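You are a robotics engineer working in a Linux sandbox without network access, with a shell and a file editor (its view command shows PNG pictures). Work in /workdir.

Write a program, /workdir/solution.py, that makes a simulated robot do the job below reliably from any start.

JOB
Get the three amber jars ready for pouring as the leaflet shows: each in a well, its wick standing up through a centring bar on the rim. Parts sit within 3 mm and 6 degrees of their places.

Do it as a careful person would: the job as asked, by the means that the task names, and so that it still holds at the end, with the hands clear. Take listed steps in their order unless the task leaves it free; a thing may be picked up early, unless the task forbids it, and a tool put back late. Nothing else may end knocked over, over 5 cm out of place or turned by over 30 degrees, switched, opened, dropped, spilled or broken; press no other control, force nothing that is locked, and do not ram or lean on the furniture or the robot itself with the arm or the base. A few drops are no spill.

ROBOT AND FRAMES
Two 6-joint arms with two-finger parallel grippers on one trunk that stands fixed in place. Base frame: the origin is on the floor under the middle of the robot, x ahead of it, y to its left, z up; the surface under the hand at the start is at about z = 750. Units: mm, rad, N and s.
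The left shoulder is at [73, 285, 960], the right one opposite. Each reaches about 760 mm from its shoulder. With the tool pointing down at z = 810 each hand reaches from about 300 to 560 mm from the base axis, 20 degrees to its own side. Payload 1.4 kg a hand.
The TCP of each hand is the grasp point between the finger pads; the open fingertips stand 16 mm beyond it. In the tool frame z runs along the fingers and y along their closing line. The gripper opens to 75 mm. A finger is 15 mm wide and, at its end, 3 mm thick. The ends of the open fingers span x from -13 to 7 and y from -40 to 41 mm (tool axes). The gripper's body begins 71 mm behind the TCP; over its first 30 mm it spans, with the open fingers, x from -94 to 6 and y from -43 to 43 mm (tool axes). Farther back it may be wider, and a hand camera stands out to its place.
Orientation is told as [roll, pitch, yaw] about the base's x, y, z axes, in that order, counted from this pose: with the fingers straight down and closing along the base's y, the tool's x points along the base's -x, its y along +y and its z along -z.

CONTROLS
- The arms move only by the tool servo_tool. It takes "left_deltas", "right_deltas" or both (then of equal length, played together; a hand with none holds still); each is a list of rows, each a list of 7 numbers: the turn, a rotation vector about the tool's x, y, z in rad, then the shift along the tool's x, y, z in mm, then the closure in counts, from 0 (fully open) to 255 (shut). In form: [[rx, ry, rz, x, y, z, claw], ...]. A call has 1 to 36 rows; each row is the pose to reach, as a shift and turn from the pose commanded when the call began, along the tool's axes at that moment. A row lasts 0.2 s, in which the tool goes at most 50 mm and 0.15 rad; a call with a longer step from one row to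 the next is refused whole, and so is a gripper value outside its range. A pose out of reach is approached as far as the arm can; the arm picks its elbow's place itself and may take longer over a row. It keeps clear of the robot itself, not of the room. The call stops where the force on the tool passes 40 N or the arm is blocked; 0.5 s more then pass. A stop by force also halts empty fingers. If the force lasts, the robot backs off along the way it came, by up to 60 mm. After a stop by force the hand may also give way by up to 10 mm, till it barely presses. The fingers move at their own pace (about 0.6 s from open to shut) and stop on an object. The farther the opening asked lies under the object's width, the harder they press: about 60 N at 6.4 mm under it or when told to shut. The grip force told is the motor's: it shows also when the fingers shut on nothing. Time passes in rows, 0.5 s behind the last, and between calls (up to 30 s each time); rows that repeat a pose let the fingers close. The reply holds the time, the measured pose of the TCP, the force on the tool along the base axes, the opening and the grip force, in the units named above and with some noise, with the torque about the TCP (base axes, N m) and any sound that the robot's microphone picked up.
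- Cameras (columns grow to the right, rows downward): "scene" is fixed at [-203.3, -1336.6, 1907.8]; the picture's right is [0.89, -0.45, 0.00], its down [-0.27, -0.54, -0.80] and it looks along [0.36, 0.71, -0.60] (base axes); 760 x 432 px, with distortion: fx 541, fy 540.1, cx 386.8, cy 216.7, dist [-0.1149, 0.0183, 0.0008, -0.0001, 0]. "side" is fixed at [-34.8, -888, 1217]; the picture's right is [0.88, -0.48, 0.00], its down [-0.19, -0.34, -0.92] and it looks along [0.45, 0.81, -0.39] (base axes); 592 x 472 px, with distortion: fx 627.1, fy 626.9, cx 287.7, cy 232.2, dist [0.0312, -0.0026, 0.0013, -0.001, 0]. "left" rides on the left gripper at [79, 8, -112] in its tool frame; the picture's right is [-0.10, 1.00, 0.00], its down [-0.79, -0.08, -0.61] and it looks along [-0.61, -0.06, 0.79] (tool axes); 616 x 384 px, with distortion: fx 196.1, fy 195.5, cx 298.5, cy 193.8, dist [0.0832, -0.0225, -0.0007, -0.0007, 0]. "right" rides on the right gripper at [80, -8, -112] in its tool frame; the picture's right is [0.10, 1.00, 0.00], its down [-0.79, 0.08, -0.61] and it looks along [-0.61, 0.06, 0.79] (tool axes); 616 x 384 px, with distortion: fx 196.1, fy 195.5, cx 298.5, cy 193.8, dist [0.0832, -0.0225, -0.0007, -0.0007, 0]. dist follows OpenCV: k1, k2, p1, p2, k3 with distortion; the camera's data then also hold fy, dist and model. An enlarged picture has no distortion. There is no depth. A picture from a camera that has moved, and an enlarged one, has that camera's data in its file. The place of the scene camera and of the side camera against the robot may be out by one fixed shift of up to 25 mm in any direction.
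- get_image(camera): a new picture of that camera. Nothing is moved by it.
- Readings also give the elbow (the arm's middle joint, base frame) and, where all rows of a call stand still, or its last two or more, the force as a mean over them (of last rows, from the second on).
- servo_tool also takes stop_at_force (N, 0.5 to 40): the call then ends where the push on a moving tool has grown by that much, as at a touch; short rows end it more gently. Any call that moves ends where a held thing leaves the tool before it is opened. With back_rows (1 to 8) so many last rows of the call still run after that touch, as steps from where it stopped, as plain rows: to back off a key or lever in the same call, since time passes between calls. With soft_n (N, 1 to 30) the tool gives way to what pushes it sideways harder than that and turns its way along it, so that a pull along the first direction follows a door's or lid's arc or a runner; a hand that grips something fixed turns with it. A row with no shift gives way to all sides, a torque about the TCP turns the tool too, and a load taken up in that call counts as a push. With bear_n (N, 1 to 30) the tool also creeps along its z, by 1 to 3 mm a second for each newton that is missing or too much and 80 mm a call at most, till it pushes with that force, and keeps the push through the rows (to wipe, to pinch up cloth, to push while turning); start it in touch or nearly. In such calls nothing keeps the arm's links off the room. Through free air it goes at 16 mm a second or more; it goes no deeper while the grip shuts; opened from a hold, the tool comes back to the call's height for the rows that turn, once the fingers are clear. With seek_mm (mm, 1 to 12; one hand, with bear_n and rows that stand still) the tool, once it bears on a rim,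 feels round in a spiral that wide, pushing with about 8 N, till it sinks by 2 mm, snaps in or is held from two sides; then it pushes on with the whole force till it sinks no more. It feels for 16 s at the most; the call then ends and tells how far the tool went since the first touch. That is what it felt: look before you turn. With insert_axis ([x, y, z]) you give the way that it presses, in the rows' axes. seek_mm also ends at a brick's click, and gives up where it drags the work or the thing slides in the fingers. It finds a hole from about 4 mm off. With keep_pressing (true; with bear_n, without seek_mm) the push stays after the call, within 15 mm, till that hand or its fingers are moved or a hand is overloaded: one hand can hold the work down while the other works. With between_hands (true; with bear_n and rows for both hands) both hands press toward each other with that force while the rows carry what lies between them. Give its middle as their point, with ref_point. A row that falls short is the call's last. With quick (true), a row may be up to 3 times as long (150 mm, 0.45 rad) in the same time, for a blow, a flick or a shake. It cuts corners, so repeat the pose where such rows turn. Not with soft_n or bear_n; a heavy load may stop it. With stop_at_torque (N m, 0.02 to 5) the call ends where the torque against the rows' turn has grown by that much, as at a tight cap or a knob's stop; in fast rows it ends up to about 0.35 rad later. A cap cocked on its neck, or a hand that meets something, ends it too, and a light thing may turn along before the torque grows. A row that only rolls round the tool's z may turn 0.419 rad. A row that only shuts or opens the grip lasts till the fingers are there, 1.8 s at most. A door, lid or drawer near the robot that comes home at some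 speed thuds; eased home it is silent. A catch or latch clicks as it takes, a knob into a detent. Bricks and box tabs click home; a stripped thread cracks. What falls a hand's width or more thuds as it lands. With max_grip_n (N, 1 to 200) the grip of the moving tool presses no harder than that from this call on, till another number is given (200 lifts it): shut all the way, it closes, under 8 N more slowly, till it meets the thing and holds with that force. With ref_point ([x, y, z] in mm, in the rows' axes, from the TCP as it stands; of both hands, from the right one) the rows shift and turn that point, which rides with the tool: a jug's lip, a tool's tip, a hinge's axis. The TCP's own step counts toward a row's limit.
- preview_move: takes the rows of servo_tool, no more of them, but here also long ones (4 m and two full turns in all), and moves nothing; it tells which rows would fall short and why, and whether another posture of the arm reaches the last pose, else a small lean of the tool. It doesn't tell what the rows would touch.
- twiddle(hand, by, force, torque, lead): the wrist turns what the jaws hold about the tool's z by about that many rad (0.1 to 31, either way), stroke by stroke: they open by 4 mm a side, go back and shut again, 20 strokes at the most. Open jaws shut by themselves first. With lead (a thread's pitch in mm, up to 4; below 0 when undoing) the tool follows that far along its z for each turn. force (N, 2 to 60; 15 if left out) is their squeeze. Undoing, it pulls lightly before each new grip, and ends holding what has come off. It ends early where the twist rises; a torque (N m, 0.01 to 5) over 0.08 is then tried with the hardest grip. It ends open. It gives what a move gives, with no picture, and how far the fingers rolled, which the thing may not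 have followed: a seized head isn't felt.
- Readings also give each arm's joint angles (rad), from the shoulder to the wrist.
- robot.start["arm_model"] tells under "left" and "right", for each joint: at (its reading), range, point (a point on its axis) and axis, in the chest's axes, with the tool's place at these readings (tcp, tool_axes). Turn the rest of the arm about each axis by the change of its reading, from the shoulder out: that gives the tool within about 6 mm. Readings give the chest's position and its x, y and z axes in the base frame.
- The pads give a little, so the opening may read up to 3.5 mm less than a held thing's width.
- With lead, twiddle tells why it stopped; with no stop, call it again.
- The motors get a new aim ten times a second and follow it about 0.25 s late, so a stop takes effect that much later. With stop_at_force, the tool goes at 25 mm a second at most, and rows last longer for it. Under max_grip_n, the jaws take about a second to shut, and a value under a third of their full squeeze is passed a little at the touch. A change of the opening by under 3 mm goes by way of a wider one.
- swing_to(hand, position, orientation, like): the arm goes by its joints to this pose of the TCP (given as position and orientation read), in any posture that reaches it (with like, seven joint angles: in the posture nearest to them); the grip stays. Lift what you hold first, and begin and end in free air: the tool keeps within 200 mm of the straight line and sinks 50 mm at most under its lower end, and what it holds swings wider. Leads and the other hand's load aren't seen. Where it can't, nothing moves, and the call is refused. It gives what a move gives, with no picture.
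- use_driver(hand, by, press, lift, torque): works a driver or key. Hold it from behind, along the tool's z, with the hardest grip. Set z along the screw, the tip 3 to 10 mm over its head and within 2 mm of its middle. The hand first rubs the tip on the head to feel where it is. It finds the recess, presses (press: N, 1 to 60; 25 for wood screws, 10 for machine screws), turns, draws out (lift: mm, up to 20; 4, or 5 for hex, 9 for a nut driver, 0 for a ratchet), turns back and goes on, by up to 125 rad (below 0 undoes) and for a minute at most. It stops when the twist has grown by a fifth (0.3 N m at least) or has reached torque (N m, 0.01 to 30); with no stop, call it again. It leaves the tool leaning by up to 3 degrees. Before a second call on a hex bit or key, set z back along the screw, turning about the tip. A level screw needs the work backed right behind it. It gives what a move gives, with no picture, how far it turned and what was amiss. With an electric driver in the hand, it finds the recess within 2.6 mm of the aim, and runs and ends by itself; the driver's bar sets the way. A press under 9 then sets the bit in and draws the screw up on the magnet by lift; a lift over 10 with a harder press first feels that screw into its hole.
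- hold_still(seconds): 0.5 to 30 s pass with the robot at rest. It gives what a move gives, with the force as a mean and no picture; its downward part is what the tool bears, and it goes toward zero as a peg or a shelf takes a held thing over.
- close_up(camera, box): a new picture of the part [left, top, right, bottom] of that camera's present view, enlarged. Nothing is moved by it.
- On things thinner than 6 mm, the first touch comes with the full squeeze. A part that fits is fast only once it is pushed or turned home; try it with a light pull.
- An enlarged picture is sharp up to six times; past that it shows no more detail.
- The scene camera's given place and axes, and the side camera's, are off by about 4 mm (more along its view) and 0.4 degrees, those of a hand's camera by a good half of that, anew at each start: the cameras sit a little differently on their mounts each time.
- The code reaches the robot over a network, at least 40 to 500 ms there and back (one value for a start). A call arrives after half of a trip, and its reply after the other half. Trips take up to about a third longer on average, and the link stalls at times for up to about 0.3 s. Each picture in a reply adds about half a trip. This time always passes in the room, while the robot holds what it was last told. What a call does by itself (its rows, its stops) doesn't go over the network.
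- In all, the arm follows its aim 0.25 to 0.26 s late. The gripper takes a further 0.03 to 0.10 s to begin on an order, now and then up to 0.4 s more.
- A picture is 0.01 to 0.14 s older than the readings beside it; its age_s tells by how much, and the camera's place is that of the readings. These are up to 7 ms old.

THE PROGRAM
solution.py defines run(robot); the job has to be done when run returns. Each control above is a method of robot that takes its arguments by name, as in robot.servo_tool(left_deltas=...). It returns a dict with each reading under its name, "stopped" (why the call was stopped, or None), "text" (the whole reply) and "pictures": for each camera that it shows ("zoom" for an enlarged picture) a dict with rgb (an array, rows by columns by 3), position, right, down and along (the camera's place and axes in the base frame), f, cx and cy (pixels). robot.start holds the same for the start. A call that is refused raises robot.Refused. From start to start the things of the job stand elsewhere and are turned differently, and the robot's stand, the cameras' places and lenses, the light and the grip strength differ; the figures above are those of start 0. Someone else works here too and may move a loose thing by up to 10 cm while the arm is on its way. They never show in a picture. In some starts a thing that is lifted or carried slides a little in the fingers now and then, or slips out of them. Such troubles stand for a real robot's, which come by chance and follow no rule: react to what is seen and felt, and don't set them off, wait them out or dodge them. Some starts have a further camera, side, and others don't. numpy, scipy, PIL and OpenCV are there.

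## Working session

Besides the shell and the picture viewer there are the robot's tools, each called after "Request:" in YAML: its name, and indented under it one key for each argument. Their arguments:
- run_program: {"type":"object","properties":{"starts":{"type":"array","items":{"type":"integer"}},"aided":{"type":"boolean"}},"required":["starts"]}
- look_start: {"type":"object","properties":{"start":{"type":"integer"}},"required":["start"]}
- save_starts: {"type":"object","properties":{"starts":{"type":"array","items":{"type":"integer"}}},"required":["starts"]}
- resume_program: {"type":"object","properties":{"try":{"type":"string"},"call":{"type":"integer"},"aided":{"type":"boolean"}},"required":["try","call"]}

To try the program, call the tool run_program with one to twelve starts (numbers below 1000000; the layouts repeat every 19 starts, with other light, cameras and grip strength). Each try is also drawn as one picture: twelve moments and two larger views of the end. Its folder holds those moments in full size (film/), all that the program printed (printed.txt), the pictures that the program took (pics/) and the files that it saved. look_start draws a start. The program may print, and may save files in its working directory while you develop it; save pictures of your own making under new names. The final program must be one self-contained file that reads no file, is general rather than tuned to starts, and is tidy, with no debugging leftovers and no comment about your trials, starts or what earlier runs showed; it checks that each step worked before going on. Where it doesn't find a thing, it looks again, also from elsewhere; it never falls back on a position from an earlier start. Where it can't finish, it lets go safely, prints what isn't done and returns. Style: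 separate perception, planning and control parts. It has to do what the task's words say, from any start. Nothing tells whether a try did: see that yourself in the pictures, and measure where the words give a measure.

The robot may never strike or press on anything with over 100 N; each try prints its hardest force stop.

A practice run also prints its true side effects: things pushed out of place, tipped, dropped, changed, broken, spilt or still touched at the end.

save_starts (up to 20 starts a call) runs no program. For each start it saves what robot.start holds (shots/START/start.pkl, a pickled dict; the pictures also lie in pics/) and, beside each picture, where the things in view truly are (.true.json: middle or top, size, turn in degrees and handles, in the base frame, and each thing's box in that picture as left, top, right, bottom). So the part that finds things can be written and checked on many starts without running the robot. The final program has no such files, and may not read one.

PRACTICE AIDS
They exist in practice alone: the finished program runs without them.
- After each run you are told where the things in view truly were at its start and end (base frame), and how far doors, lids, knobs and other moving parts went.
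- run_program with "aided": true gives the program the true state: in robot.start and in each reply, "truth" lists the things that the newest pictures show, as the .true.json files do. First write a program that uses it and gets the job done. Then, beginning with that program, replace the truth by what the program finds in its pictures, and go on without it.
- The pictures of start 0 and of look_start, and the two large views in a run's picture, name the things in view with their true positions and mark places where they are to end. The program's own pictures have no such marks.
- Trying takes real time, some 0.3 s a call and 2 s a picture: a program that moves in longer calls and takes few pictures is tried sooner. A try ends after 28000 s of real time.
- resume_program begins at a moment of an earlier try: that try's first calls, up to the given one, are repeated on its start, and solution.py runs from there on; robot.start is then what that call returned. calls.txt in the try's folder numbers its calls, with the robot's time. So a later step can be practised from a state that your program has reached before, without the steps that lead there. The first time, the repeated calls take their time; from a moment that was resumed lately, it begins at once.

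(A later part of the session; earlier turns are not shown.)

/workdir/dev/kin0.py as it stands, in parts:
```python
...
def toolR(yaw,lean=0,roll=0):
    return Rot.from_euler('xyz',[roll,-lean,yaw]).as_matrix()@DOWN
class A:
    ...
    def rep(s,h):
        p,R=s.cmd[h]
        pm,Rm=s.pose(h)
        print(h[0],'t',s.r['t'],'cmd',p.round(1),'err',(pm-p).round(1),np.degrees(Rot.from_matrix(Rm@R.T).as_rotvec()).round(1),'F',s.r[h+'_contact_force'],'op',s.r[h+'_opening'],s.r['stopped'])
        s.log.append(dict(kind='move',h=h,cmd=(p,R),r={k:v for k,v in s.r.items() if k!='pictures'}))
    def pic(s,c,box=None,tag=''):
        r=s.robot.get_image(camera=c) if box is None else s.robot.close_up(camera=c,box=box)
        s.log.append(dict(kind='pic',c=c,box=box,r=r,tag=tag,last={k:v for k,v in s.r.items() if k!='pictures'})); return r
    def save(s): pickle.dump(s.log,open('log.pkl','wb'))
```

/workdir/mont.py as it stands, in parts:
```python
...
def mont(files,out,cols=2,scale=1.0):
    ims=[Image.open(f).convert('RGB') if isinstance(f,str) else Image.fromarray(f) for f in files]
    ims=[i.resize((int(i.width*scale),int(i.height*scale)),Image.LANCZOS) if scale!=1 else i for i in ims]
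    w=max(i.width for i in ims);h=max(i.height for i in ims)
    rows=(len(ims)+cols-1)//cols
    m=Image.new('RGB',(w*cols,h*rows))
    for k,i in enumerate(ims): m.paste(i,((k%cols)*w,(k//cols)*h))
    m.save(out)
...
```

View /workdir/pics/a.png

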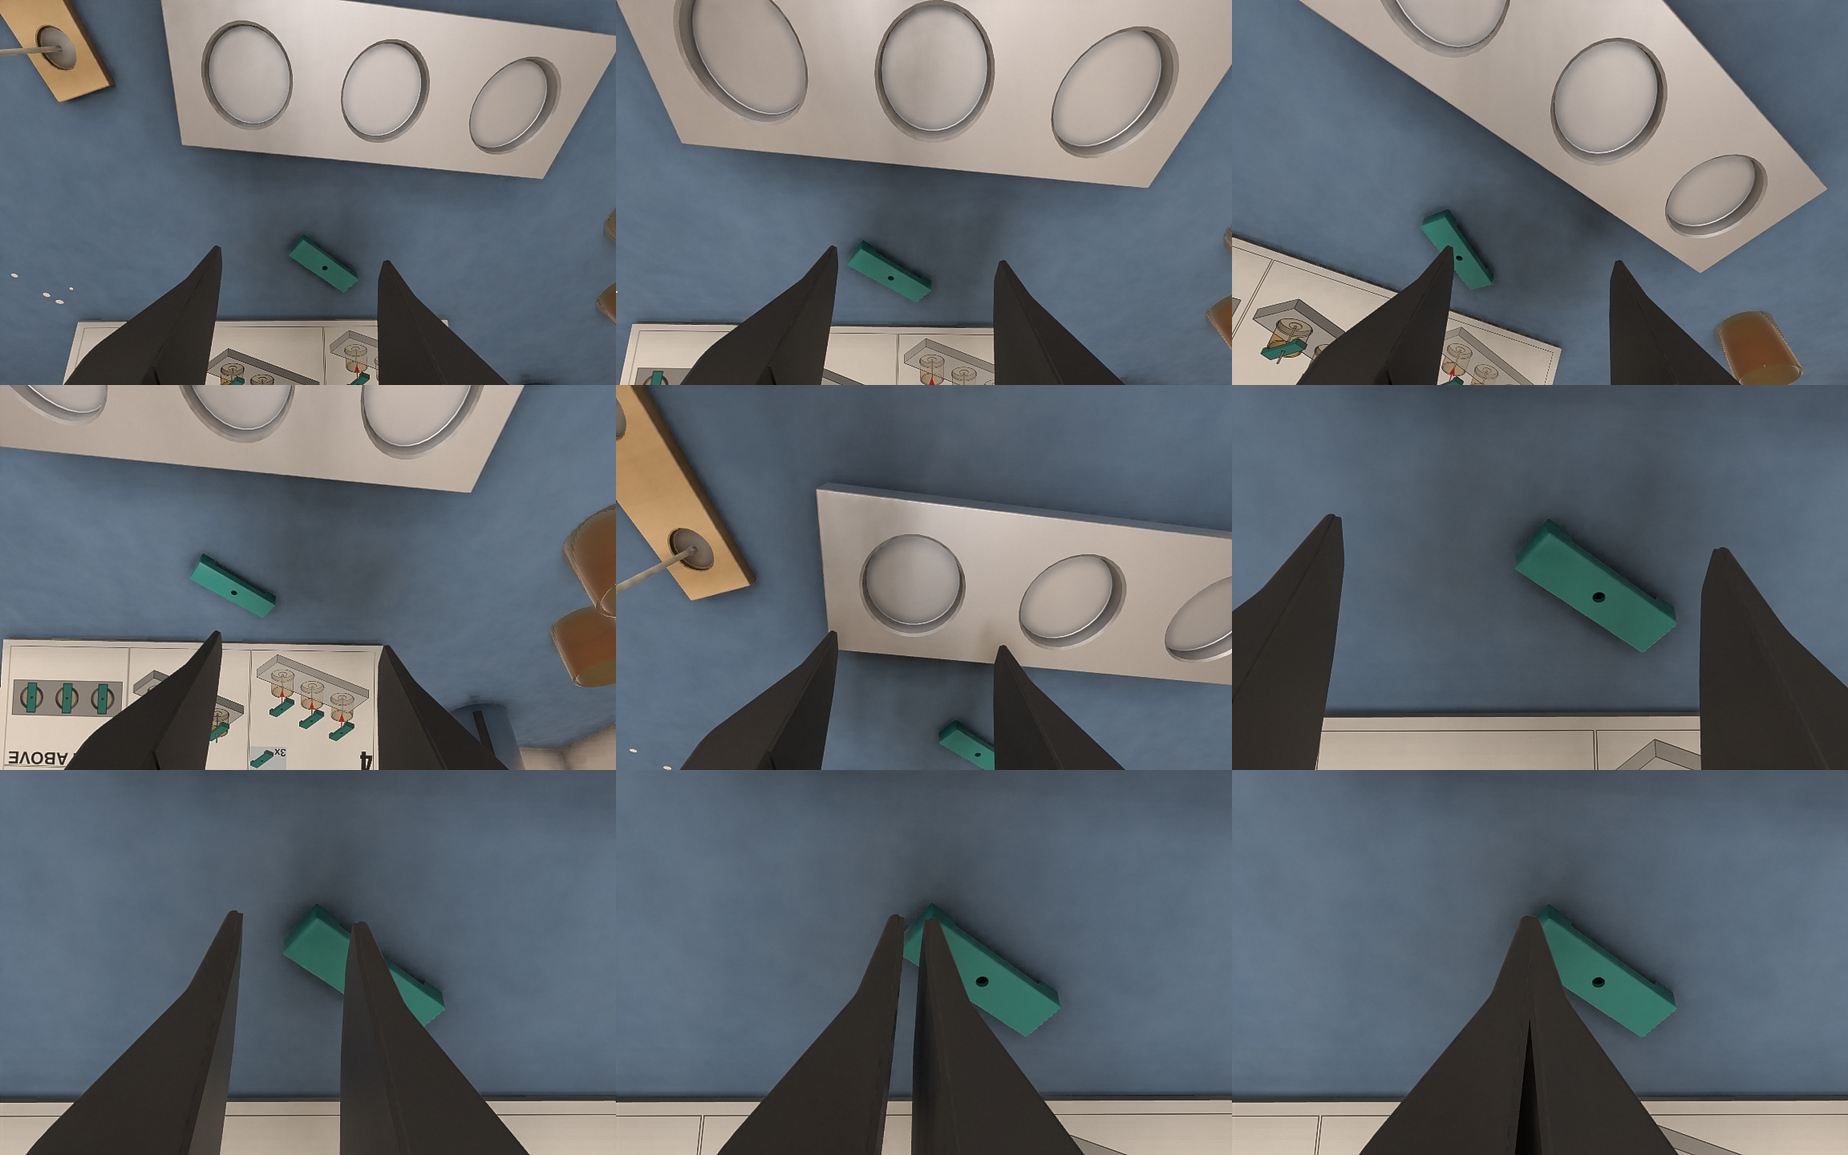

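```bash
cd /workdir; cat > dev/kin.py <<'E'
import numpy as np
from scipy.spatial.transform import Rotation as Rot
DOWN=np.diag([-1.,1.,-1.])
def rpy2R(o): return Rot.from_euler('xyz',o).as_matrix()@DOWN
def Rx(a): c,s=np.cos(a),np.sin(a); return np.array([[1,0,0],[0,c,-s],[0,s,c]])
def Ry(a): c,s=np.cos(a),np.sin(a); return np.array([[c,0,s],[0,1,0],[-s,0,c]])
def Rz(a): c,s=np.cos(a),np.sin(a); return np.array([[c,-s,0],[s,c,0],[0,0,1]])
P0=np.array([20,264,252.24,0.2402,73.9,166.6,44.,0.])
def q6(r,h):
    q=np.array(r[h+'_joint angles'])[[0,1,3,4,5,6]]
    return q
def fk(q,h,P=P0):
    s=1 if h=='right' else -1
    R=Rz(s*q[0]); p=np.array([60,-300.*s,960])+R@[P[0],0,0]
    p=p+R@Ry(q[1])@[0,0,P[1]]+R@Ry(q[1]+q[2]-P[3])@[0,0,P[2]]
    R=R@Ry(q[1]+q[2]+q[3]); p=p+R@[0,0,P[4]]
    R=R@Rx(s*(q[4]-np.pi/2))@Rz(s*q[5])
    return p+R@[P[6],P[7]*s,P[5]],R
def ik(p,R,h,P=P0):
    s=1 if h=='right' else -1
    w=p-R@[P[6],P[7]*s,P[5]]-[60,-300.*s,960]
    a=np.arctan2(w[1],w[0]); M=Rz(a).T@R
    b=np.arctan2(M[0,2],M[2,2])%(2*np.pi); c=-np.arcsin(M[1,2]); e=np.arctan2(M[1,0],M[1,1])
    r=np.hypot(w[0],w[1])-P[0]-P[4]*np.sin(b); z=w[2]-P[4]*np.cos(b)
    el=np.arccos((r*r+z*z-P[1]**2-P[2]**2)/(2*P[1]*P[2]))
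    sh=np.arctan2(r,z)-np.arctan2(P[2]*np.sin(el),P[1]+P[2]*np.cos(el))
    return np.array([s*a,sh,el+P[3],b-sh-el-P[3],np.pi/2+s*c,s*e])
E
cat > dev/t1.py <<'E'
from kin import *
import pickle
from scipy.optimize import least_squares
np.set_printoptions(suppress=True,linewidth=160,precision=4)
D=[]
for s in range(19):
    d=pickle.load(open(f'../shots/{s}/start.pkl','rb'))
    for h in('left','right'):
        m=d['arm_model'][h]; D.append((h,np.array(m['at'])[[0,1,3,4,5,6]],np.array(m['tcp'])+[0,0,960],np.array(m['tool_axes']).T))
L=pickle.load(open('../runs/003_start0/log.pkl','rb'))
for l in L[:40]:
    if l['kind']=='move': h=l['h'];D.append((h,q6(l['r'],h),np.array(l['r'][h+'_position']),rpy2R(l['r'][h+'_orientation'])))
def res(P):
    o=[]
    for h,q,p,R in D:
        a,B=fk(q,h,P); o+=[*(a-p),*(100*Rot.from_matrix(B@R.T).as_rotvec())]
    return np.array(o)
r=least_squares(res,P0);print(r.x,np.abs(r.fun).reshape(-1,6).max(0),r.fun.reshape(-1,6).std(0))
k=0
for l in L:
    if l['kind']=='move':
        k+=1
        if k<20 and k%2==0: continue
        if k>62: break
        h=l['h']; qc=ik(*l['cmd'],h,r.x); qm=q6(l['r'],h); qp=ik(np.array(l['r'][h+'_position']),rpy2R(l['r'][h+'_orientation']),h,r.x)
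        print(*np.round(qc*1000).astype(int),'|',*np.round((qm-qc)*1000).astype(int),'|',*np.round((qp-qc)*1000).astype(int))
E
cd dev; python t1.py
```

```text
[ 20.2215 264.114  252.01     0.2403  73.8365 166.5902  44.0093  -0.0093] [0.6945 0.393  0.4567 0.1116 0.2448 0.2105] [0.1857 0.1348 0.1501 0.0322 0.0673 0.0586]
0 45 1780 1317 1571 0 | 5 2 2 -3 7 2 | 6 3 3 -3 7 3
319 897 852 1393 1571 319 | -3 -16 7 -7 -9 -10 | -3 -15 5 -7 -7 -10
440 795 1177 1012 1645 435 | -5 22 -22 16 -10 -11 | -6 21 -19 15 -10 -10
456 796 1175 996 1559 -67 | -4 10 7 -3 8 9 | -4 9 5 -3 9 9
378 923 963 1256 1571 902 | 4 -14 7 -10 7 -8 | 5 -14 8 -8 7 -8
536 731 1138 970 1746 509 | -4 19 -12 13 -6 6 | -3 18 -12 14 -7 5
438 748 1316 1077 1571 -610 | 2 -6 -2 -11 3 6 | 2 -7 0 -12 4 5
271 717 1453 971 1571 271 | 5 14 -6 6 2 -7 | 4 13 -5 5 2 -8
424 -9223372036854775808 -9223372036854775808 -9223372036854775808 1584 74 | -7 -9223372036854775808 -9223372036854775808 -9223372036854775808 -4 13 | -7 -9223372036854775808 -9223372036854775808 -9223372036854775808 -5 12
319 897 852 1393 1571 319 | -1 -21 77 -44 5 4 | -1 -21 76 -44 6 4
318 903 840 1398 1571 318 | 0 -25 87 -47 5 5 | -1 -26 86 -48 5 4
318 910 829 1403 1571 318 | 0 -32 89 -49 5 5 | 0 -33 90 -50 5 6
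317 916 817 1409 1571 317 | -1 -38 92 -53 5 6 | -1 -39 93 -53 5 6
317 923 805 1414 1571 317 | -1 -43 89 -51 5 6 | -1 -44 89 -51 5 6
316 930 792 1420 1571 316 | 0 -49 95 -55 5 7 | -1 -48 93 -53 5 6
315 937 779 1426 1571 315 | -1 -50 101 -58 5 8 | -2 -51 101 -58 5 7
316 930 792 1420 1571 316 | -2 -43 86 -52 5 7 | -2 -43 85 -51 5 7
317 923 805 1414 1571 317 | -3 -38 75 -47 5 6 | -3 -36 73 -46 5 6
317 916 817 1409 1571 317 | -3 -31 63 -42 5 6 | -3 -30 62 -41 5 6
318 910 829 1403 1571 318 | -4 -25 56 -36 5 5 | -4 -25 58 -38 6 5
318 903 840 1398 1571 318 | -4 -20 69 -37 5 5 | -5 -21 70 -37 5 4
319 897 852 1393 1571 319 | -5 -14 61 -33 5 4 | -5 -14 61 -32 5 4
320 891 863 1388 1571 320 | -6 -11 62 -32 5 3 | -6 -11 60 -31 4 3
320 885 874 1383 1571 320 | -6 -9 60 -32 5 3 | -6 -8 59 -31 4 3
321 879 885 1378 1571 321 | -5 -10 61 -34 5 2 | -5 -9 61 -33 4 2
322 873 896 1373 1571 322 | -8 -11 60 -34 5 3 | -7 -11 63 -35 4 4
321 879 885 1378 1571 321 | -5 -15 71 -38 5 4 | -4 -16 72 -38 4 5
320 885 874 1383 1571 320 | -4 -21 81 -43 5 5 | -5 -22 83 -43 4 6
320 891 863 1388 1571 320 | -4 -25 83 -48 5 5 | -4 -25 81 -45 4 5
319 897 852 1393 1571 319 | -3 -31 83 -51 5 6 | -3 -31 83 -49 4 6
321 899 848 1394 1571 321 | -5 -33 82 -48 5 4 | -6 -35 87 -52 3 3
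323 901 844 1396 1571 323 | -5 -35 86 -50 5 2 | -7 -36 88 -53 3 2
325 903 840 1398 1571 325 | -6 -37 89 -51 3 1 | -7 -38 88 -51 3 0
327 906 836 1400 1571 327 | -8 -40 91 -54 3 1 | -8 -42 95 -56 4 1
329 908 832 1401 1571 329 | -10 -42 95 -55 3 1 | -9 -41 93 -54 4 0
331 910 828 1403 1571 331 | -10 -43 90 -52 3 -1 | -11 -44 91 -52 4 -1
329 908 832 1401 1571 329 | -10 -41 86 -50 3 1 | -9 -42 86 -50 4 1
327 906 836 1400 1571 327 | -8 -39 82 -49 3 3 | -7 -40 82 -48 4 3
325 903 840 1398 1571 325 | -6 -37 78 -47 3 5 | -5 -37 77 -46 4 5
323 901 844 1396 1571 323 | -5 -35 74 -45 3 7 | -6 -36 75 -46 4 6
321 899 848 1394 1571 321 | -5 -33 72 -45 3 9 | -5 -33 71 -44 4 7
319 897 852 1393 1571 319 | -3 -31 68 -44 3 9 | -4 -31 69 -43 4 10
317 895 856 1391 1571 317 | -1 -29 69 -42 3 11 | -2 -30 70 -42 5 10
315 893 859 1389 1571 315 | -3 -27 66 -40 5 10 | -2 -27 66 -39 4 10
313 891 863 1388 1571 313 | -2 -25 64 -39 5 10 | -2 -25 63 -38 4 10
311 889 867 1386 1571 311 | -2 -23 65 -37 5 10 | -3 -25 68 -38 4 10
313 891 863 1388 1571 313 | -4 -25 69 -39 5 8 | -5 -28 72 -40 4 8
315 893 859 1389 1571 315 | -4 -27 73 -40 5 6 | -6 -30 76 -42 4 5
317 895 856 1391 1571 317 | -6 -29 74 -42 3 4 | -7 -29 75 -42 4 4
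319 897 852 1393 1571 319 | -7 -31 78 -44 3 2 | -7 -31 79 -43 4 2
319 897 847 1397 1571 319 | -7 -31 83 -46 3 2 | -7 -32 83 -47 4 2
319 898 842 1401 1571 319 | -7 -32 88 -50 3 2 | -7 -33 89 -51 4 2
319 898 837 1406 1571 319 | -5 -32 88 -52 3 2 | -6 -33 87 -51 4 3/workdir/dev/kin.py:25: RuntimeWarning: invalid value encountered in arccos
  el=np.arccos((r*r+z*z-P[1]**2-P[2]**2)/(2*P[1]*P[2]))
/workdir/dev/t1.py:26: RuntimeWarning: invalid value encountered in cast
  print(*np.round(qc*1000).astype(int),'|',*np.round((qm-qc)*1000).astype(int),'|',*np.round((qp-qc)*1000).astype(int))
```

```bash
cd /workdir; sed -i 's/^P0=.*/P0=np.array([20,264,252.24,0.2402,73.9,166.6,44.,0.])/' dev/kin.py; cat dev/kin.py dev/kin0.py > solution.py; cat >> solution.py <<'E'
LO=np.array([-2.5,-1.5,0.6,-1.45,0.2,-1.95]);HI=np.array([3,2,3,1.45,2.9,1.95])
def run(robot):
    a=A(robot); d=np.radians; rng=np.random.default_rng(1)
    pl=[t for t in robot.start['truth'] if t['name']=='cooling plate'][0]['centre']
    def goq(h,q,hold=0,n=None):
        p0,R0=a.cmd[h]; q0=ik(p0,R0,h); n=n or int(np.ceil(np.abs(q-q0).sum()/0.13))+1; rows=[]
        n=min(n,34)
        for k in list(range(1,n+1))+[n]*hold:
            p,R=fk(q0+(q-q0)*k/n,h); rows.append([*map(float,Rot.from_matrix(R0.T@R).as_rotvec()),*map(float,R0.T@(p-p0)),a.claw[h]])
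        a.r=robot.servo_tool(**{h+'_deltas':rows}); a.cmd[h]=(p,R); a.rep(h)
    park={'left':ik(np.array([280,330,980.]),toolR(0),'left'),'right':ik(np.array([280,-400,980.]),toolR(0),'right')}
    for h in park: goq(h,park[h])
    for h in('right','left'):
        k=0; base=np.arctan2(pl[1]-(300 if h=='left' else -300),pl[0]-60)
        a.pic(h,[215,130,385,230],'fingers')
        while k<14:
            yaw=base+d(rng.uniform(-80,80)); lean=d(rng.uniform(-5,35)); z=rng.uniform(860,930)
            R=toolR(yaw,lean,d(rng.uniform(-12,12)))
            off=(z+90-774)*np.tan(lean+d(18))-79*np.cos(lean)-112*np.sin(lean)
            p=np.array([pl[0]+off*np.cos(yaw),pl[1]+off*np.sin(yaw)+rng.uniform(-70,70),z])
            with np.errstate(invalid='ignore'): q=ik(p,R,h)
            if not(np.all(q>LO) and np.all(q<HI)): continue
            k+=1; goq(h,q,hold=1); a.pic(h,[60,0,540,240],'plate')
        if h=='right':
            q=ik(np.array([pl[0]-20,pl[1]-30,860.]),toolR(0,d(10)),h); goq(h,q,hold=1)
            st=np.array([1,2.5,-2.5,2,1.5,1.5])*1e-3
            for i,sg in enumerate([1]*20+[-1]*24+[1]*22):
                q=q+sg*st; goq(h,q,n=1); a.log[-1]['tag']='step'
                if i%4==3: a.pic(h,[120,0,480,200],'platestep')
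        goq(h,park[h])
    a.save()
E
```

```text
(no output)
```

Request:
run_program:
  starts: [0,5,7]
  aided: true

```text
start 0: the program ran to its end; ended at 186 s after 145 calls; force stops 0; side effects: none; picture: runs/004_start0/film.png
truly, at the start (base frame, mm): amber votive jar middle [487.0, 158.0, 779.0], turned 60.0 degrees; waxed votive wick middle [298.0, -349.0, 797.0], turned -70.0 degrees; teal centring bar middle [288.0, -217.0, 756.0], turned 103.0 degrees; amber votive jar middle [324.0, 129.0, 779.0], turned 97.0 degrees; waxed votive wick middle [355.0, -329.0, 797.0], turned -70.0 degrees; teal centring bar middle [561.0, -119.0, 756.0], turned 56.0 degrees; amber votive jar middle [576.0, 215.0, 779.0], turned -39.0 degrees; waxed votive wick middle [411.0, -308.0, 797.0], turned -70.0 degrees; teal centring bar middle [461.0, -478.0, 756.0], turned -15.0 degrees; wick stand middle [355.0, -329.0, 755.0], turned -70.0 degrees; cooling plate middle [415.0, -100.0, 762.0], turned -90.0 degrees
truly, at the end (base frame, mm): amber votive jar middle [487.0, 158.0, 779.0], turned 60.0 degrees; waxed votive wick middle [298.0, -349.0, 797.0], turned -70.0 degrees; teal centring bar middle [288.0, -217.0, 756.0], turned 103.0 degrees; amber votive jar middle [324.0, 129.0, 779.0], turned 97.0 degrees; waxed votive wick middle [355.0, -329.0, 797.0], turned -70.0 degrees; teal centring bar middle [561.0, -119.0, 756.0], turned 56.0 degrees; amber votive jar middle [576.0, 215.0, 779.0], turned -39.0 degrees; waxed votive wick middle [411.0, -308.0, 797.0], turned -70.0 degrees; teal centring bar middle [461.0, -478.0, 756.0], turned -15.0 degrees; wick stand middle [355.0, -329.0, 755.0], turned -70.0 degrees; cooling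 plate middle [415.0, -100.0, 762.0], turned -90.0 degrees; green plastic wax scraper middle [150.0, -730.0, 753.0], turned -85.0 degrees; blue dried flower middle [288.0, -754.0, 756.0], turned -161.0 degrees; blue dried flower middle [260.0, -755.0, 756.0], turned -150.0 degrees; blue dried flower middle [232.0, -755.0, 756.0], turned -132.0 degrees; yellow dried flower middle [402.0, -744.0, 756.0], turned -103.0 degrees
7.6  856.6] err [-0.3  0.   2.4] [ 0.7 -0.3  0.4] F [0.3, -0.8, 0.1] op 74.9 None
r t 113.6 cmd [ 395.3 -127.4  856.3] err [ 0.6 -0.5  1.7] [ 0.4 -0.   0. ] F [-2.7, -1.5, 0.1] op 74.9 None
r t 114.5 cmd [ 395.3 -127.2  855.9] err [ 0.6 -0.6  2.3] [ 0.6 -0.1  0.1] F [-1.8, -0.7, 0.2] op 74.9 None
r t 115.3 cmd [ 395.3 -127.   855.6] err [ 0.6 -0.8  2.6] [ 0.7 -0.2  0.1] F [-2.4, -1.9, 0.4] op 74.9 None
r t 116.1 cmd [ 395.3 -126.7  855.3] err [ 0.7 -0.8  2.7] [ 0.8 -0.2  0.2] F [-1.5, -1.4, 0.2] op 74.9 None
r t 116.8 cmd [ 395.4 -126.5  855. ] err [ 0.9 -0.7  2.8] [ 0.6 -0.1  0.3] F [-2.8, -0.8, -0.2] op 74.9 None
r t 117.7 cmd [ 395.4 -126.3  854.7] err [ 0.9 -0.8  3.1] [ 0.7 -0.3  0.3] F [-0.8, -0.3, 0.3] op 74.9 None
r t 118.5 cmd [ 395.4 -126.1  854.4] err [ 0.9 -1.   3.4] [ 0.9 -0.2  0.3] F [-0.2, -0.7, -0.6] op 74.9 None
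r t 124.1 cmd [ 280. -400.  980.] err [ 3.5 -0.6 -0.2] [-0.5  0.  -0.1] F [-0.4, 0.7, -0.1] op 74.9 None
l t 131.8 cmd [ 366.2 -117.   924.3] err [0.8 5.2 3.8] [ 0.3 -0.1  0.8] F [-1.0, 1.8, -0.3] op 74.9 None
l t 134.9 cmd [410.3 -71.1 891.6] err [-3.3 -1.5 -5.5] [ 0.6  0.8 -0.7] F [1.0, -1.6, 0.1] op 74.9 None
l t 138.2 cmd [420.5 -54.2 864.6] err [0.3 1.7 3.7] [-0.8  0.1  0.6] F [-4.0, 5.2, -0.4] op 74.9 None
l t 143.6 cmd [429.6 -46.8 894.8] err [-2.5 -0.3 -7.4] [ 1.   0.6 -0.6] F [3.1, -3.1, 0.5] op 74.9 None
l t 145.9 cmd [416.9 -63.3 860.3] err [2.7 1.5 7. ] [-0.4 -0.7  0.9] F [1.1, 0.9, 0.9] op 74.9 None
l t 147.4 cmd [427.8 -28.8 879.1] err [ -2.6  -1.2 -11.1] [ 0.2  1.2 -0.1] F [1.4, -1.6, -1.5] op 74.9 None
l t 151.7 cmd [408.1 -32.5 865.3] err [0.6 0.7 3.5] [-0.7 -0.2  0.8] F [-2.7, 3.9, -0.7] op 74.9 None
l t 154.8 cmd [475.7 -73.7 873.6] err [-4.  -1.2 -7.8] [ 0.7  0.9 -0.6] F [3.0, -3.9, -0.5] op 74.9 None
l t 159.5 cmd [ 375.5 -145.1  876.6] err [ 3.2  2.5 -7. ] [0.5 0.  0.8] F [3.2, -3.3, 0.3] op 74.9 None
l t 162.6 cmd [415.1 -58.1 873.3] err [-3.4 -1.5 -6.2] [ 0.5  0.6 -0.5] F [0.2, -0.8, -1.1] op 74.9 None
l t 166.7 cmd [437. -40. 913.] err [-1.7 -1.3  1.1] [ 0.2 -0.5 -0.6] F [-2.6, 2.3, -2.2] op 74.9 None
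l t 170.2 cmd [520.8 -26.  897.3] err [-2.  -0.8 -2.8] [ 0.   0.7 -0.6] F [3.7, -2.8, 0.3] op 74.9 None
l t 174.1 cmd [484.6 -89.5 861.3] err [3.  2.5 4.9] [-0.2 -0.5  0.9] F [2.5, -1.4, 1.1] op 74.9 None
l t 178.9 cmd [ 385.6 -136.8  904. ] err [  1.8   3.3 -11.1] [0.9 0.7 0.8] F [-0.2, 0.3, -1.2] op 74.9 None
l t 186.4 cmd [280. 330. 980.] err [ 5.3 -2.5  1. ] [-0.2 -0.4 -0.6] F [1.0, -0.7, 1.1] op 74.9 None

start 5: the program ran to its end; ended at 206 s after 145 calls; force stops 0; side effects: none; picture: runs/004_start5/film.png
truly, at the start (base frame, mm): amber votive jar middle [595.0, 8.0, 779.0], turned -88.0 degrees; waxed votive wick middle [398.0, -243.0, 797.0], turned -90.0 degrees; teal centring bar middle [445.0, -428.0, 756.0], turned 39.0 degrees; amber votive jar middle [571.0, 203.0, 779.0], turned 14.0 degrees; waxed votive wick middle [458.0, -243.0, 797.0], turned -90.0 degrees; teal centring bar middle [525.0, -347.0, 756.0], turned 104.0 degrees; amber votive jar middle [371.0, 174.0, 779.0], turned -99.0 degrees; waxed votive wick middle [518.0, -244.0, 797.0], turned -90.0 degrees; teal centring bar middle [361.0, -126.0, 756.0], turned -66.0 degrees; cooling plate middle [465.0, -50.0, 762.0], turned -90.0 degrees; wick stand middle [458.0, -243.0, 755.0], turned -90.0 degrees
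truly, at the end (base frame, mm): amber votive jar middle [595.0, 8.0, 779.0], turned -88.0 degrees; waxed votive wick middle [398.0, -243.0, 797.0], turned -90.0 degrees; teal centring bar middle [445.0, -428.0, 756.0], turned 39.0 degrees; amber votive jar middle [571.0, 203.0, 779.0], turned 14.0 degrees; waxed votive wick middle [458.0, -243.0, 797.0], turned -90.0 degrees; teal centring bar middle [525.0, -347.0, 756.0], turned 104.0 degrees; amber votive jar middle [371.0, 174.0, 779.0], turned -99.0 degrees; waxed votive wick middle [518.0, -244.0, 797.0], turned -90.0 degrees; teal centring bar middle [361.0, -126.0, 756.0], turned -66.0 degrees; wick stand middle [458.0, -243.0, 755.0], turned -90.0 degrees; green plastic wax scraper middle [200.0, -680.0, 753.0], turned -85.0 degrees; blue dried flower middle [282.0, -705.0, 756.0], turned -132.0 degrees; blue dried flower middle [310.0, -705.0, 756.0], turned -150.0 degrees; blue dried flower middle [338.0, -704.0, 756.0], turned -161.0 degrees; blue dried flower middle [297.0, -720.0, 761.0], turned -172.0 degrees; blue dried flower middle [326.0, -720.0, 761.0], turned -163.0 degrees
None
r t 126.3 cmd [443.9 -77.5 855. ] err [-0.4 -1.3  3.9] [ 0.5 -0.3  0.2] F [-2.6, -0.8, -0.4] op 75.0 None
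r t 127.2 cmd [443.8 -77.3 854.6] err [-0.1 -1.1  4.2] [ 0.6 -0.3  0.3] F [-4.1, -2.6, -0.9] op 75.0 None
r t 128.4 cmd [443.6 -77.  854.1] err [ 0.2 -1.2  3.9] [ 0.7 -0.4  0.4] F [-2.7, -1.9, -0.5] op 75.0 None
r t 129.2 cmd [443.5 -76.8 853.7] err [ 0.6 -1.1  3. ] [ 0.3 -0.4 -0.1] F [-2.9, -1.7, -0.4] op 75.0 None
r t 130.1 cmd [443.4 -76.6 853.2] err [ 0.6 -0.9  3.3] [ 0.4 -0.4 -0. ] F [-2.4, -2.7, -0.4] op 75.0 None
r t 131.0 cmd [443.3 -76.4 852.8] err [ 0.7 -1.1  3.7] [ 0.6 -0.4  0. ] F [-2.4, -1.7, -1.2] op 75.0 None
r t 132.2 cmd [443.2 -76.2 852.3] err [ 0.7 -0.9  4.6] [ 0.8 -0.5  0.1] F [-0.7, -0.7, -0.3] op 75.0 None
r t 133.1 cmd [443.1 -75.9 851.8] err [ 0.2 -1.1  4.2] [ 0.6 -0.1  0.2] F [-1.0, -0.2, 0.7] op 75.0 None
r t 139.4 cmd [ 280. -400.  980.] err [ 3.1 -0.8 -0.8] [-0.2 -0.4 -0.2] F [2.1, 0.0, 1.1] op 75.0 None
l t 146.5 cmd [464.9 -21.4 891.6] err [0.6 3.8 4.4] [-0.  -0.2  0.7] F [2.5, -1.1, 0.6] op 75.0 None
l t 150.1 cmd [467.1  -3.7 864.6] err [0.5 1.5 3.4] [-0.8 -0.1  0.6] F [-5.9, 5.3, -2.6] op 75.0 None
l t 155.9 cmd [478.4   5.1 894.8] err [-1.7  0.2 -6.7] [ 0.7  0.4 -0.4] F [-1.0, -0.3, -1.0] op 75.0 None
l t 158.4 cmd [466.9 -13.1 860.3] err [2.7 2.  6. ] [-0.  -0.6  0.7] F [1.2, -0.8, 0.5] op 75.0 None
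l t 160.4 cmd [477.4  22.9 879.1] err [-2.4 -1.1 -8.6] [-0.1  0.7 -0.1] F [-1.5, -0.7, -0.2] op 75.0 None
l t 164.0 cmd [530.5 -15.3 873.6] err [0.6 0.  2.5] [-0.8  0.1  0.1] F [3.9, -3.6, 0.7] op 75.0 None
l t 169.2 cmd [434.4 -99.8 876.6] err [ 2.7  3.4 -8.3] [0.9 0.3 0.6] F [-2.0, 1.7, -1.8] op 75.0 None
l t 172.5 cmd [465.2  -8.1 873.3] err [-0.8 -3.1 -6.5] [-0.2  0.4 -0.5] F [2.5, -2.2, 0.6] op 75.0 None
l t 177.5 cmd [562.   37.4 897.3] err [ -5.7  -0.7 -10.4] [ 0.7  1.6 -0.8] F [-0.8, 1.0, -0.9] op 75.0 None
l t 181.5 cmd [541.2 -29.9 861.3] err [1.7 1.9 9.1] [-0.2 -0.8  0.5] F [3.7, -2.4, -0.2] op 75.0 None
l t 186.4 cmd [442.6 -90.2 904. ] err [ 3.1  2.3 -9.9] [0.8 0.2 1.2] F [2.9, -2.4, -0.2] op 75.0 None
l t 191.4 cmd [484.7 -22.9 872.8] err [-2.2 -3.   3.9] [-0.3 -0.2 -0.7] F [-4.4, 3.0, -0.5] op 75.0 None
l t 195.8 cmd [463.  -36.  890.2] err [ 0.9  3.8 -5.8] [0.8 0.3 0.8] F [2.7, -1.8, 1.3] op 75.0 None
l t 199.1 cmd [485.3 -16.6 864.4] err [-1.1  0.9 -5.3] [ 1.   0.4 -0.5] F [1.2, -0.8, 1.3] op 75.0 None
l t 205.5 cmd [280. 330. 980.] err [ 4.5 -1.7 -0.5] [-0.4 -0.2 -0.5] F [3.2, 0.1, 1.9] op 75.0 None

start 7: the program ran to its end; ended at 203 s after 145 calls; force stops 0; side effects: none; picture: runs/004_start7/film.png
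truly, at the start (base frame, mm): amber votive jar middle [571.0, 191.0, 779.0], turned -146.0 degrees; waxed votive wick middle [344.0, -247.0, 797.0], turned -90.0 degrees; teal centring bar middle [235.0, -138.0, 756.0], turned 138.0 degrees; amber votive jar middle [413.0, 143.0, 779.0], turned -41.0 degrees; waxed votive wick middle [404.0, -247.0, 797.0], turned -90.0 degrees; teal centring bar middle [527.0, -144.0, 756.0], turned -105.0 degrees; amber votive jar middle [375.0, 271.0, 779.0], turned -47.0 degrees; waxed votive wick middle [464.0, -248.0, 797.0], turned -90.0 degrees; teal centring bar middle [260.0, -273.0, 756.0], turned 54.0 degrees; wick stand middle [404.0, -247.0, 755.0], turned -90.0 degrees; cooling plate middle [365.0, -50.0, 762.0], turned -90.0 degrees; leaflet middle [688.0, -97.0, 883.0], turned -95.0 degrees
truly, at the end (base frame, mm): amber votive jar middle [571.0, 191.0, 779.0], turned -146.0 degrees; waxed votive wick middle [344.0, -247.0, 797.0], turned -90.0 degrees; teal centring bar middle [235.0, -138.0, 756.0], turned 138.0 degrees; amber votive jar middle [413.0, 143.0, 779.0], turned -41.0 degrees; waxed votive wick middle [404.0, -247.0, 797.0], turned -90.0 degrees; teal centring bar middle [527.0, -144.0, 756.0], turned -105.0 degrees; amber votive jar middle [375.0, 271.0, 779.0], turned -47.0 degrees; waxed votive wick middle [464.0, -248.0, 797.0], turned -90.0 degrees; teal centring bar middle [260.0, -273.0, 756.0], turned 54.0 degrees; wick stand middle [404.0, -247.0, 755.0], turned -90.0 degrees; yellow dried flower middle [352.0, -694.0, 756.0], turned -103.0 degrees; blue dried flower middle [238.0, -704.0, 756.0], turned -161.0 degrees; yellow dried flower middle [380.0, -695.0, 756.0], turned -138.0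 degrees; blue dried flower middle [210.0, -705.0, 756.0], turned -150.0 degrees; yellow dried flower middle [367.0, -709.0, 761.0], turned -170.0 degrees; yellow dried flower middle [408.0, -695.0, 756.0], turned -136.0 degrees
4.4 cmd [345.2 -77.6 856.9] err [-0.5 -1.7  1.6] [ 0.7 -0.2  0.1] F [-1.4, -1.2, -1.3] op 75.0 None
r t 125.2 cmd [345.2 -77.4 856.6] err [-0.5 -1.8  1.9] [ 0.8 -0.3  0.1] F [-1.7, -0.5, 0.8] op 75.0 None
r t 126.3 cmd [345.2 -77.2 856.3] err [ 0.9 -0.9  1.4] [0.5 0.1 0.2] F [-0.6, -1.5, -0.7] op 75.0 None
r t 127.1 cmd [345.2 -77.  856. ] err [ 0.6 -0.7  1.5] [ 0.5 -0.2 -0.1] F [-1.7, -1.8, 1.0] op 75.0 None
r t 127.9 cmd [345.3 -76.8 855.7] err [ 0.5 -0.9  1.8] [ 0.6 -0.2 -0. ] F [-1.4, -2.2, -0.1] op 75.0 None
r t 128.8 cmd [345.3 -76.6 855.5] err [ 0.5 -1.   2. ] [ 0.7 -0.3 -0. ] F [-0.9, -1.9, -0.4] op 75.0 None
r t 129.8 cmd [345.3 -76.4 855.2] err [ 0.2 -1.   0.8] [ 0.2 -0.1  0.2] F [-0.1, -0.5, -0.9] op 75.0 None
r t 130.7 cmd [345.3 -76.2 854.9] err [ 0.2 -1.1  1. ] [ 0.3 -0.1  0.2] F [-0.7, -1.1, -0.7] op 75.0 None
r t 136.5 cmd [ 280. -400.  980.] err [ 4.1 -0.3 -0.9] [-0.6 -0.2 -0.1] F [1.5, 0.1, 0.6] op 75.0 None
l t 144.4 cmd [353.1 -82.5 922.6] err [2.4 3.4 2.7] [ 0.1 -0.3  0.6] F [-2.7, 3.6, -0.9] op 75.0 None
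l t 148.7 cmd [315.6 -66.5 924.3] err [ 1.9  2.3 -4.2] [0.9 0.2 0.6] F [1.6, -1.0, 1.0] op 75.0 None
l t 154.3 cmd [372.9  -7.  913.8] err [-3.  -1.1  2.3] [-0.4 -0.1 -1.1] F [-2.3, 2.3, -2.3] op 75.0 None
l t 159.6 cmd [ 330.2 -138.7  871.5] err [2.5 3.1 4. ] [ 0.3 -0.3  0.6] F [-1.5, 1.4, 0.6] op 75.0 None
l t 164.3 cmd [357.  -80.6 887.7] err [-2.9 -0.7 -6.9] [ 0.4  0.9 -0.8] F [3.9, -4.3, 1.1] op 75.0 None
l t 166.8 cmd [398.8 -21.8 920.7] err [-2.2 -1.9 -6.2] [0.2 1.  0. ] F [0.8, -2.0, -0.3] op 75.0 None
l t 170.4 cmd [ 371.4 -108.8  873.7] err [2.3 0.6 7.2] [-0.5 -0.4  0.9] F [2.4, -2.1, 1.4] op 75.0 None
l t 173.3 cmd [364.3  -2.8 878. ] err [-0.6 -2.3 -4.8] [0.4 0.3 0.2] F [2.3, -2.6, 0.3] op 75.0 None
l t 175.7 cmd [361.2 -67.7 889.5] err [-0.4  5.1  1.3] [ 0.4 -0.1  0.8] F [-0.9, 3.1, -0.4] op 75.0 None
l t 178.2 cmd [378.1 -75.8 928. ] err [-3.4  1.  -9.2] [ 1.3  1.  -0.7] F [1.8, -2.9, -0.5] op 75.0 None
l t 181.8 cmd [ 3.574e+02 -7.000e-01  8.875e+02] err [ 0.3 -0.7 -5.5] [ 0.5 -0.  -0.7] F [1.6, -2.0, 0.1] op 75.0 None
l t 186.3 cmd [371.3 -15.5 925.9] err [1.6 2.8 1.2] [ 0.2 -0.6  0.8] F [-1.4, 1.3, -1.3] op 75.0 None
l t 190.7 cmd [383.1 -69.  904.9] err [0.8 1.8 3.3] [-0.3  0.2 -0.4] F [-4.7, 4.6, -1.4] op 75.0 None
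l t 196.4 cmd [ 386.5 -162.   878.4] err [ 1.4  2.9 -7.7] [1.  0.6 0.9] F [1.3, -1.9, 0.2] op 75.0 None
l t 203.2 cmd [280. 330. 980.] err [ 3.4 -2.   0.2] [ 0.1 -0.3 -0.7] F [2.6, 0.5, 0.6] op 75.0 None
```

```bash
cd /workdir; ls runs
```

```text
002_start0
003_start0
004_start0
004_start5
004_start7
```

```bash
cd /workdir; cat > dev/plot.py <<'E'
import numpy as np,cv2
COL=[(0,0,0),(255,0,0),(0,140,0),(0,0,255),(200,0,200),(0,160,160),(230,140,0)]
def plot(series,w=600,h=250,title='',dots=True):
    im=np.full((h,w,3),255,np.uint8)
    S=[(np.arange(len(s)),np.asarray(s,float)) if not isinstance(s,tuple) else (np.asarray(s[0],float),np.asarray(s[1],float)) for s in series]
    x0=min(s[0].min() for s in S);x1=max(s[0].max() for s in S);y0=min(np.nanmin(s[1]) for s in S);y1=max(np.nanmax(s[1]) for s in S)+1e-9
    for k,(x,y) in enumerate(S):
        P=np.c_[40+(x-x0)/(x1-x0)*(w-50),h-15-(y-y0)/(y1-y0)*(h-30)].astype(np.int32)
        if dots!='only': cv2.polylines(im,[P],False,COL[k%7],1,cv2.LINE_AA)
        if dots:
            for p in P: cv2.circle(im,tuple(map(int,p)),2,COL[k%7],-1)
    for t,p in((f'{y1:.3g}',(0,18)),(f'{y0:.3g}',(0,h-12)),(title+f'  x {x0:.3g}..{x1:.3g}',(w//3,12))): cv2.putText(im,t,p,0,0.4,(0,0,0),1,cv2.LINE_AA)
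    return im
E
cat > dev/t2.py <<'E'
from kin import *
from plot import *
import pickle,sys
sys.path.append('..');from mont import mont
np.set_printoptions(suppress=True,linewidth=160,precision=1)
ims=[[],[],[]]
for i,s in enumerate((0,5,7)):
    L=pickle.load(open(f'../runs/004_start{s}/log.pkl','rb'))
    M=[l for l in L if l.get('tag')=='step']
    qc=np.array([ik(*l['cmd'],'right') for l in M]);qm=np.array([q6(l['r'],'right') for l in M])
    for j in range(6): ims[i].append(plot([1000*(qc[:,j]-qc[0,j]),1000*(qm[:,j]-qc[0,j])],500,180,f'J{j+1}'))
    for h in('right','left'):
        M=[l for l in L if l['kind']=='move' and l['h']==h and l.get('tag')!='step']
        qc=np.array([ik(*l['cmd'],h) for l in M]);qm=np.array([q6(l['r'],h) for l in M]); e=1000*(qc-qm)[1:]; dq=np.diff(qc,axis=0)
        print(s,h)
        for j in range(6): print('  J',j+1,'+',np.round(e[dq[:,j]>.04,j]).astype(int),'-',np.round(e[dq[:,j]<-.04,j]).astype(int))
mont([ims[i][j] for j in range(6) for i in range(3)],'../pics/a.png',3)
E
cd dev; python t2.py
```

```text
0 right
  J 1 + [7 4 2 1 6] - [-4 -3 -4 -2 -8 -8]
  J 2 + [ 6 15 16 10 17] - [-13 -14 -18 -17 -11 -10 -11]
  J 3 + [ 5  9 17  0  9] - [ -7 -13 -11 -13  -9 -21  -9 -16]
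  J 4 + [11 15 11  8 20 10 13  5] - [ -8  -9  -2  -7  -7 -13  -1]
  J 5 + [ 6  7 10  7 12  4  6] - [ -4  -8 -10  -4  -7  -5  -6  -6  -9]
  J 6 + [ 8  6  7  5  5  4 12  2] - [-12  -9  -8  -8  -6  -3  -9]
0 left
  J 1 + [4 7 4 5 5 4 5] - [ -4  -6  -2  -6  -7 -10]
  J 2 + [16 18 18  8] - [-16 -19 -15 -11 -17 -11]
  J 3 + [ 8  7 -3  5 -6  0  4  3 15] - [-16 -20 -18 -14 -10]
  J 4 + [ 8  8 10 12  1  8  9  3] - [ -2 -10  -7  -1  -8  -4  -5]
  J 5 + [ 5  8  5  4 13  4] - [-7 -7 -8 -7 -9 -3]
  J 6 + [5 8 4 2 6 8 0] - [ -7  -4 -10 -10  -6  -8  -7]
5 right
  J 1 + [2 4 2 3 5 3] - [-7 -4 -4 -4 -6 -5 -3 -1]
  J 2 + [16 11 16  8 16  7 15] - [-19 -10 -17 -12 -18 -14 -18  -6]
  J 3 + [16 -2  7 -2 10  4 13  4] - [-12  -6 -15   3  -2   3  -7]
  J 4 + [ 0  4 14 13  3  8 10] - [-10 -17 -11  -7  -7  -6  -9]
  J 5 + [ 4  7  8 15  7  8] - [ -5 -11  -6  -5  -4  -7  -2]
  J 6 + [ 3  5  4  7  4  8  2 10 10] - [ -6 -10  -9 -11  -8  -9  -4]
5 left
  J 1 + [6 7 4 5 5 2 5 3] - [-3 -2 -2 -4 -7 -3 -5]
  J 2 + [15 21  4 11] - [-10 -17 -17 -11 -15]
  J 3 + [-9  8  1  1 -5 14 11] - [-12 -24 -26   3 -19  -5  -8]
  J 4 + [14 20  2 13 13  5] - [  0   6  -7  -1  -1  -3 -14]
  J 5 + [10 11 11  7  4  7] - [ -4  -6  -9  -9 -13  -9  -9]
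  J 6 + [3 4 9 4 9 4] - [ -6  -5  -7  -3  -5  -4 -13  -7]
7 right
  J 1 + [6 2 4 4 3 6] - [-6 -5 -6 -6 -5 -9]
  J 2 + [12 13 17 10 12  9] - [-13 -18 -16 -14 -15 -14  -9]
  J 3 + [ 7 10  8  3  6] - [ -7 -12 -16 -18  -5  -7  -7  -5  -2]
  J 4 + [ 9 11 14 11  2 11  0 10] - [-13  -6  -5  -8  -3 -10  -6]
  J 5 + [6 6 7 8 7 8 6 9] - [ -7 -12  -7  -8  -5  -8  -6  -9]
  J 6 + [ 5 10  5  4  8  6  7  8] - [-13  -9  -7  -9  -4 -11]
7 left
  J 1 + [7 3 3 4 6 3] - [ -5  -3  -5  -4 -10]
  J 2 + [ 9 13  8  8 13  8] - [-12 -19 -20 -19 -16 -18  -8]
  J 3 + [ 4  6 12 13  5  7  8] - [ -9 -12   1 -22 -16  -4]
  J 4 + [ 1  5 -1 -3  3  9  5] - [ -5 -10  -9  -9]
  J 5 + [4 8 7 3 8 0] - [ -6  -9 -10  -5  -8  -8]
  J 6 + [11 11  7  8 11  0] - [ -3  -7  -6  -4 -10  -8 -10  -8  -9]
```

View /workdir/pics/a.png

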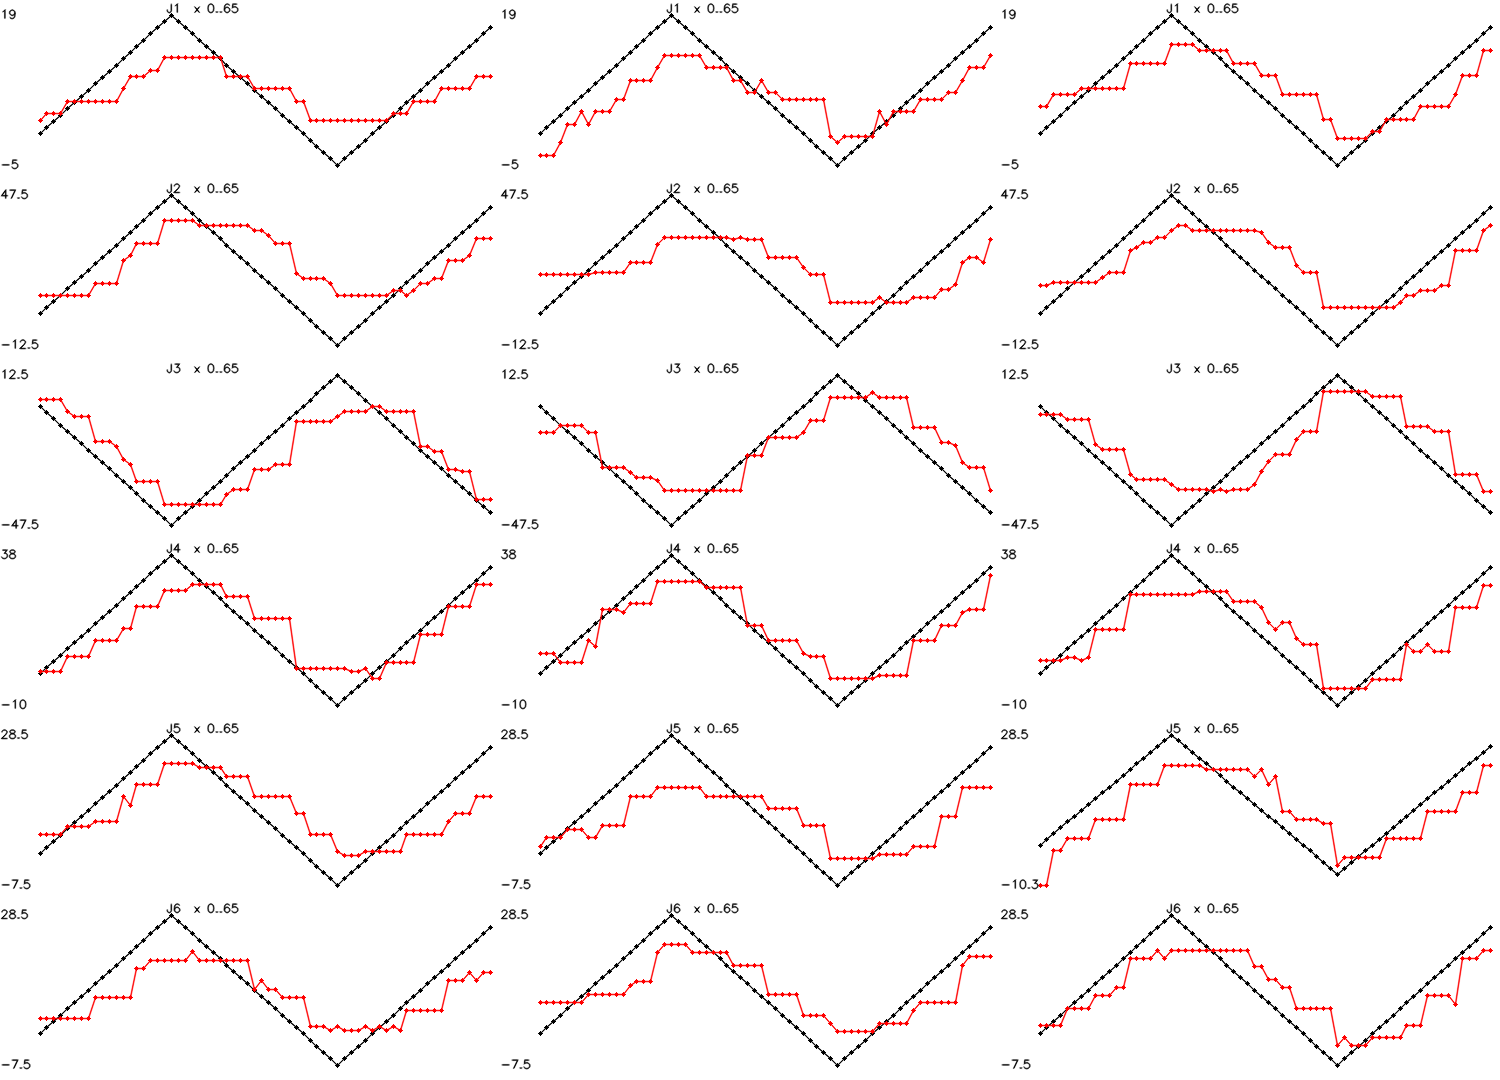

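```bash
cd /workdir; cat > dev/t3.py <<'E'
from kin import *
import pickle,sys,cv2
sys.path.append('..');from mont import mont
from scipy.optimize import least_squares
np.set_printoptions(suppress=True,linewidth=160,precision=2)
def cam(p): 
    R=np.c_[p['right'],p['down'],p['along']]; u,_,v=np.linalg.svd(R); return u@v,np.array(p['position'],float)
def proj(p,R,c,X):
    Y=(X-c)@R; return np.c_[p['f']*Y[:,0]/Y[:,2]+p['cx'],p['f']*Y[:,1]/Y[:,2]+p['cy']]
def model(g,ctr):
    X=[];T=[];K=[]
    for a,b in(((-42.5,-135),(42.5,-135)),((42.5,-135),(42.5,135)),((42.5,135),(-42.5,135)),((-42.5,135),(-42.5,-135))):
        a=np.array(a);b=np.array(b);n=int(np.linalg.norm(b-a)/4)
        for t in (np.arange(n)+.5)/n: X.append([*(a+t*(b-a)),774]);T.append([*((b-a)/np.linalg.norm(b-a)),0]);K.append(0)
    for k in(-1,0,1):
        for t in np.arange(48)*np.pi/24: X.append([g[1]*np.cos(t),k*g[0]+g[1]*np.sin(t),774]);T.append([-np.sin(t),np.cos(t),0]);K.append(1)
    return np.array(X)+[*ctr,0],np.array(T),np.array(K)
if __name__=='__main__':
  ims=[]
  for s,ctr in((0,(415,-100)),(5,(465,-50)),(7,(365,-50))):
    L=pickle.load(open(f'../runs/004_start{s}/log.pkl','rb'))
    M=[l for l in L if l.get('tag')=='plate']
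    for l in (M[1],M[5],M[16]):
        p=l['r']['pictures']['zoom'];R,c=cam(p);im=p['rgb'].copy()
        for u in proj(p,R,c,model([80,29],ctr)[0]): cv2.circle(im,(int(u[0]),int(u[1])),1,(255,0,0),-1)
        ims.append(im)
  mont(ims,'../pics/a.png',3,.85)
E
cd dev; python t3.py
```

```text
(no output)
```

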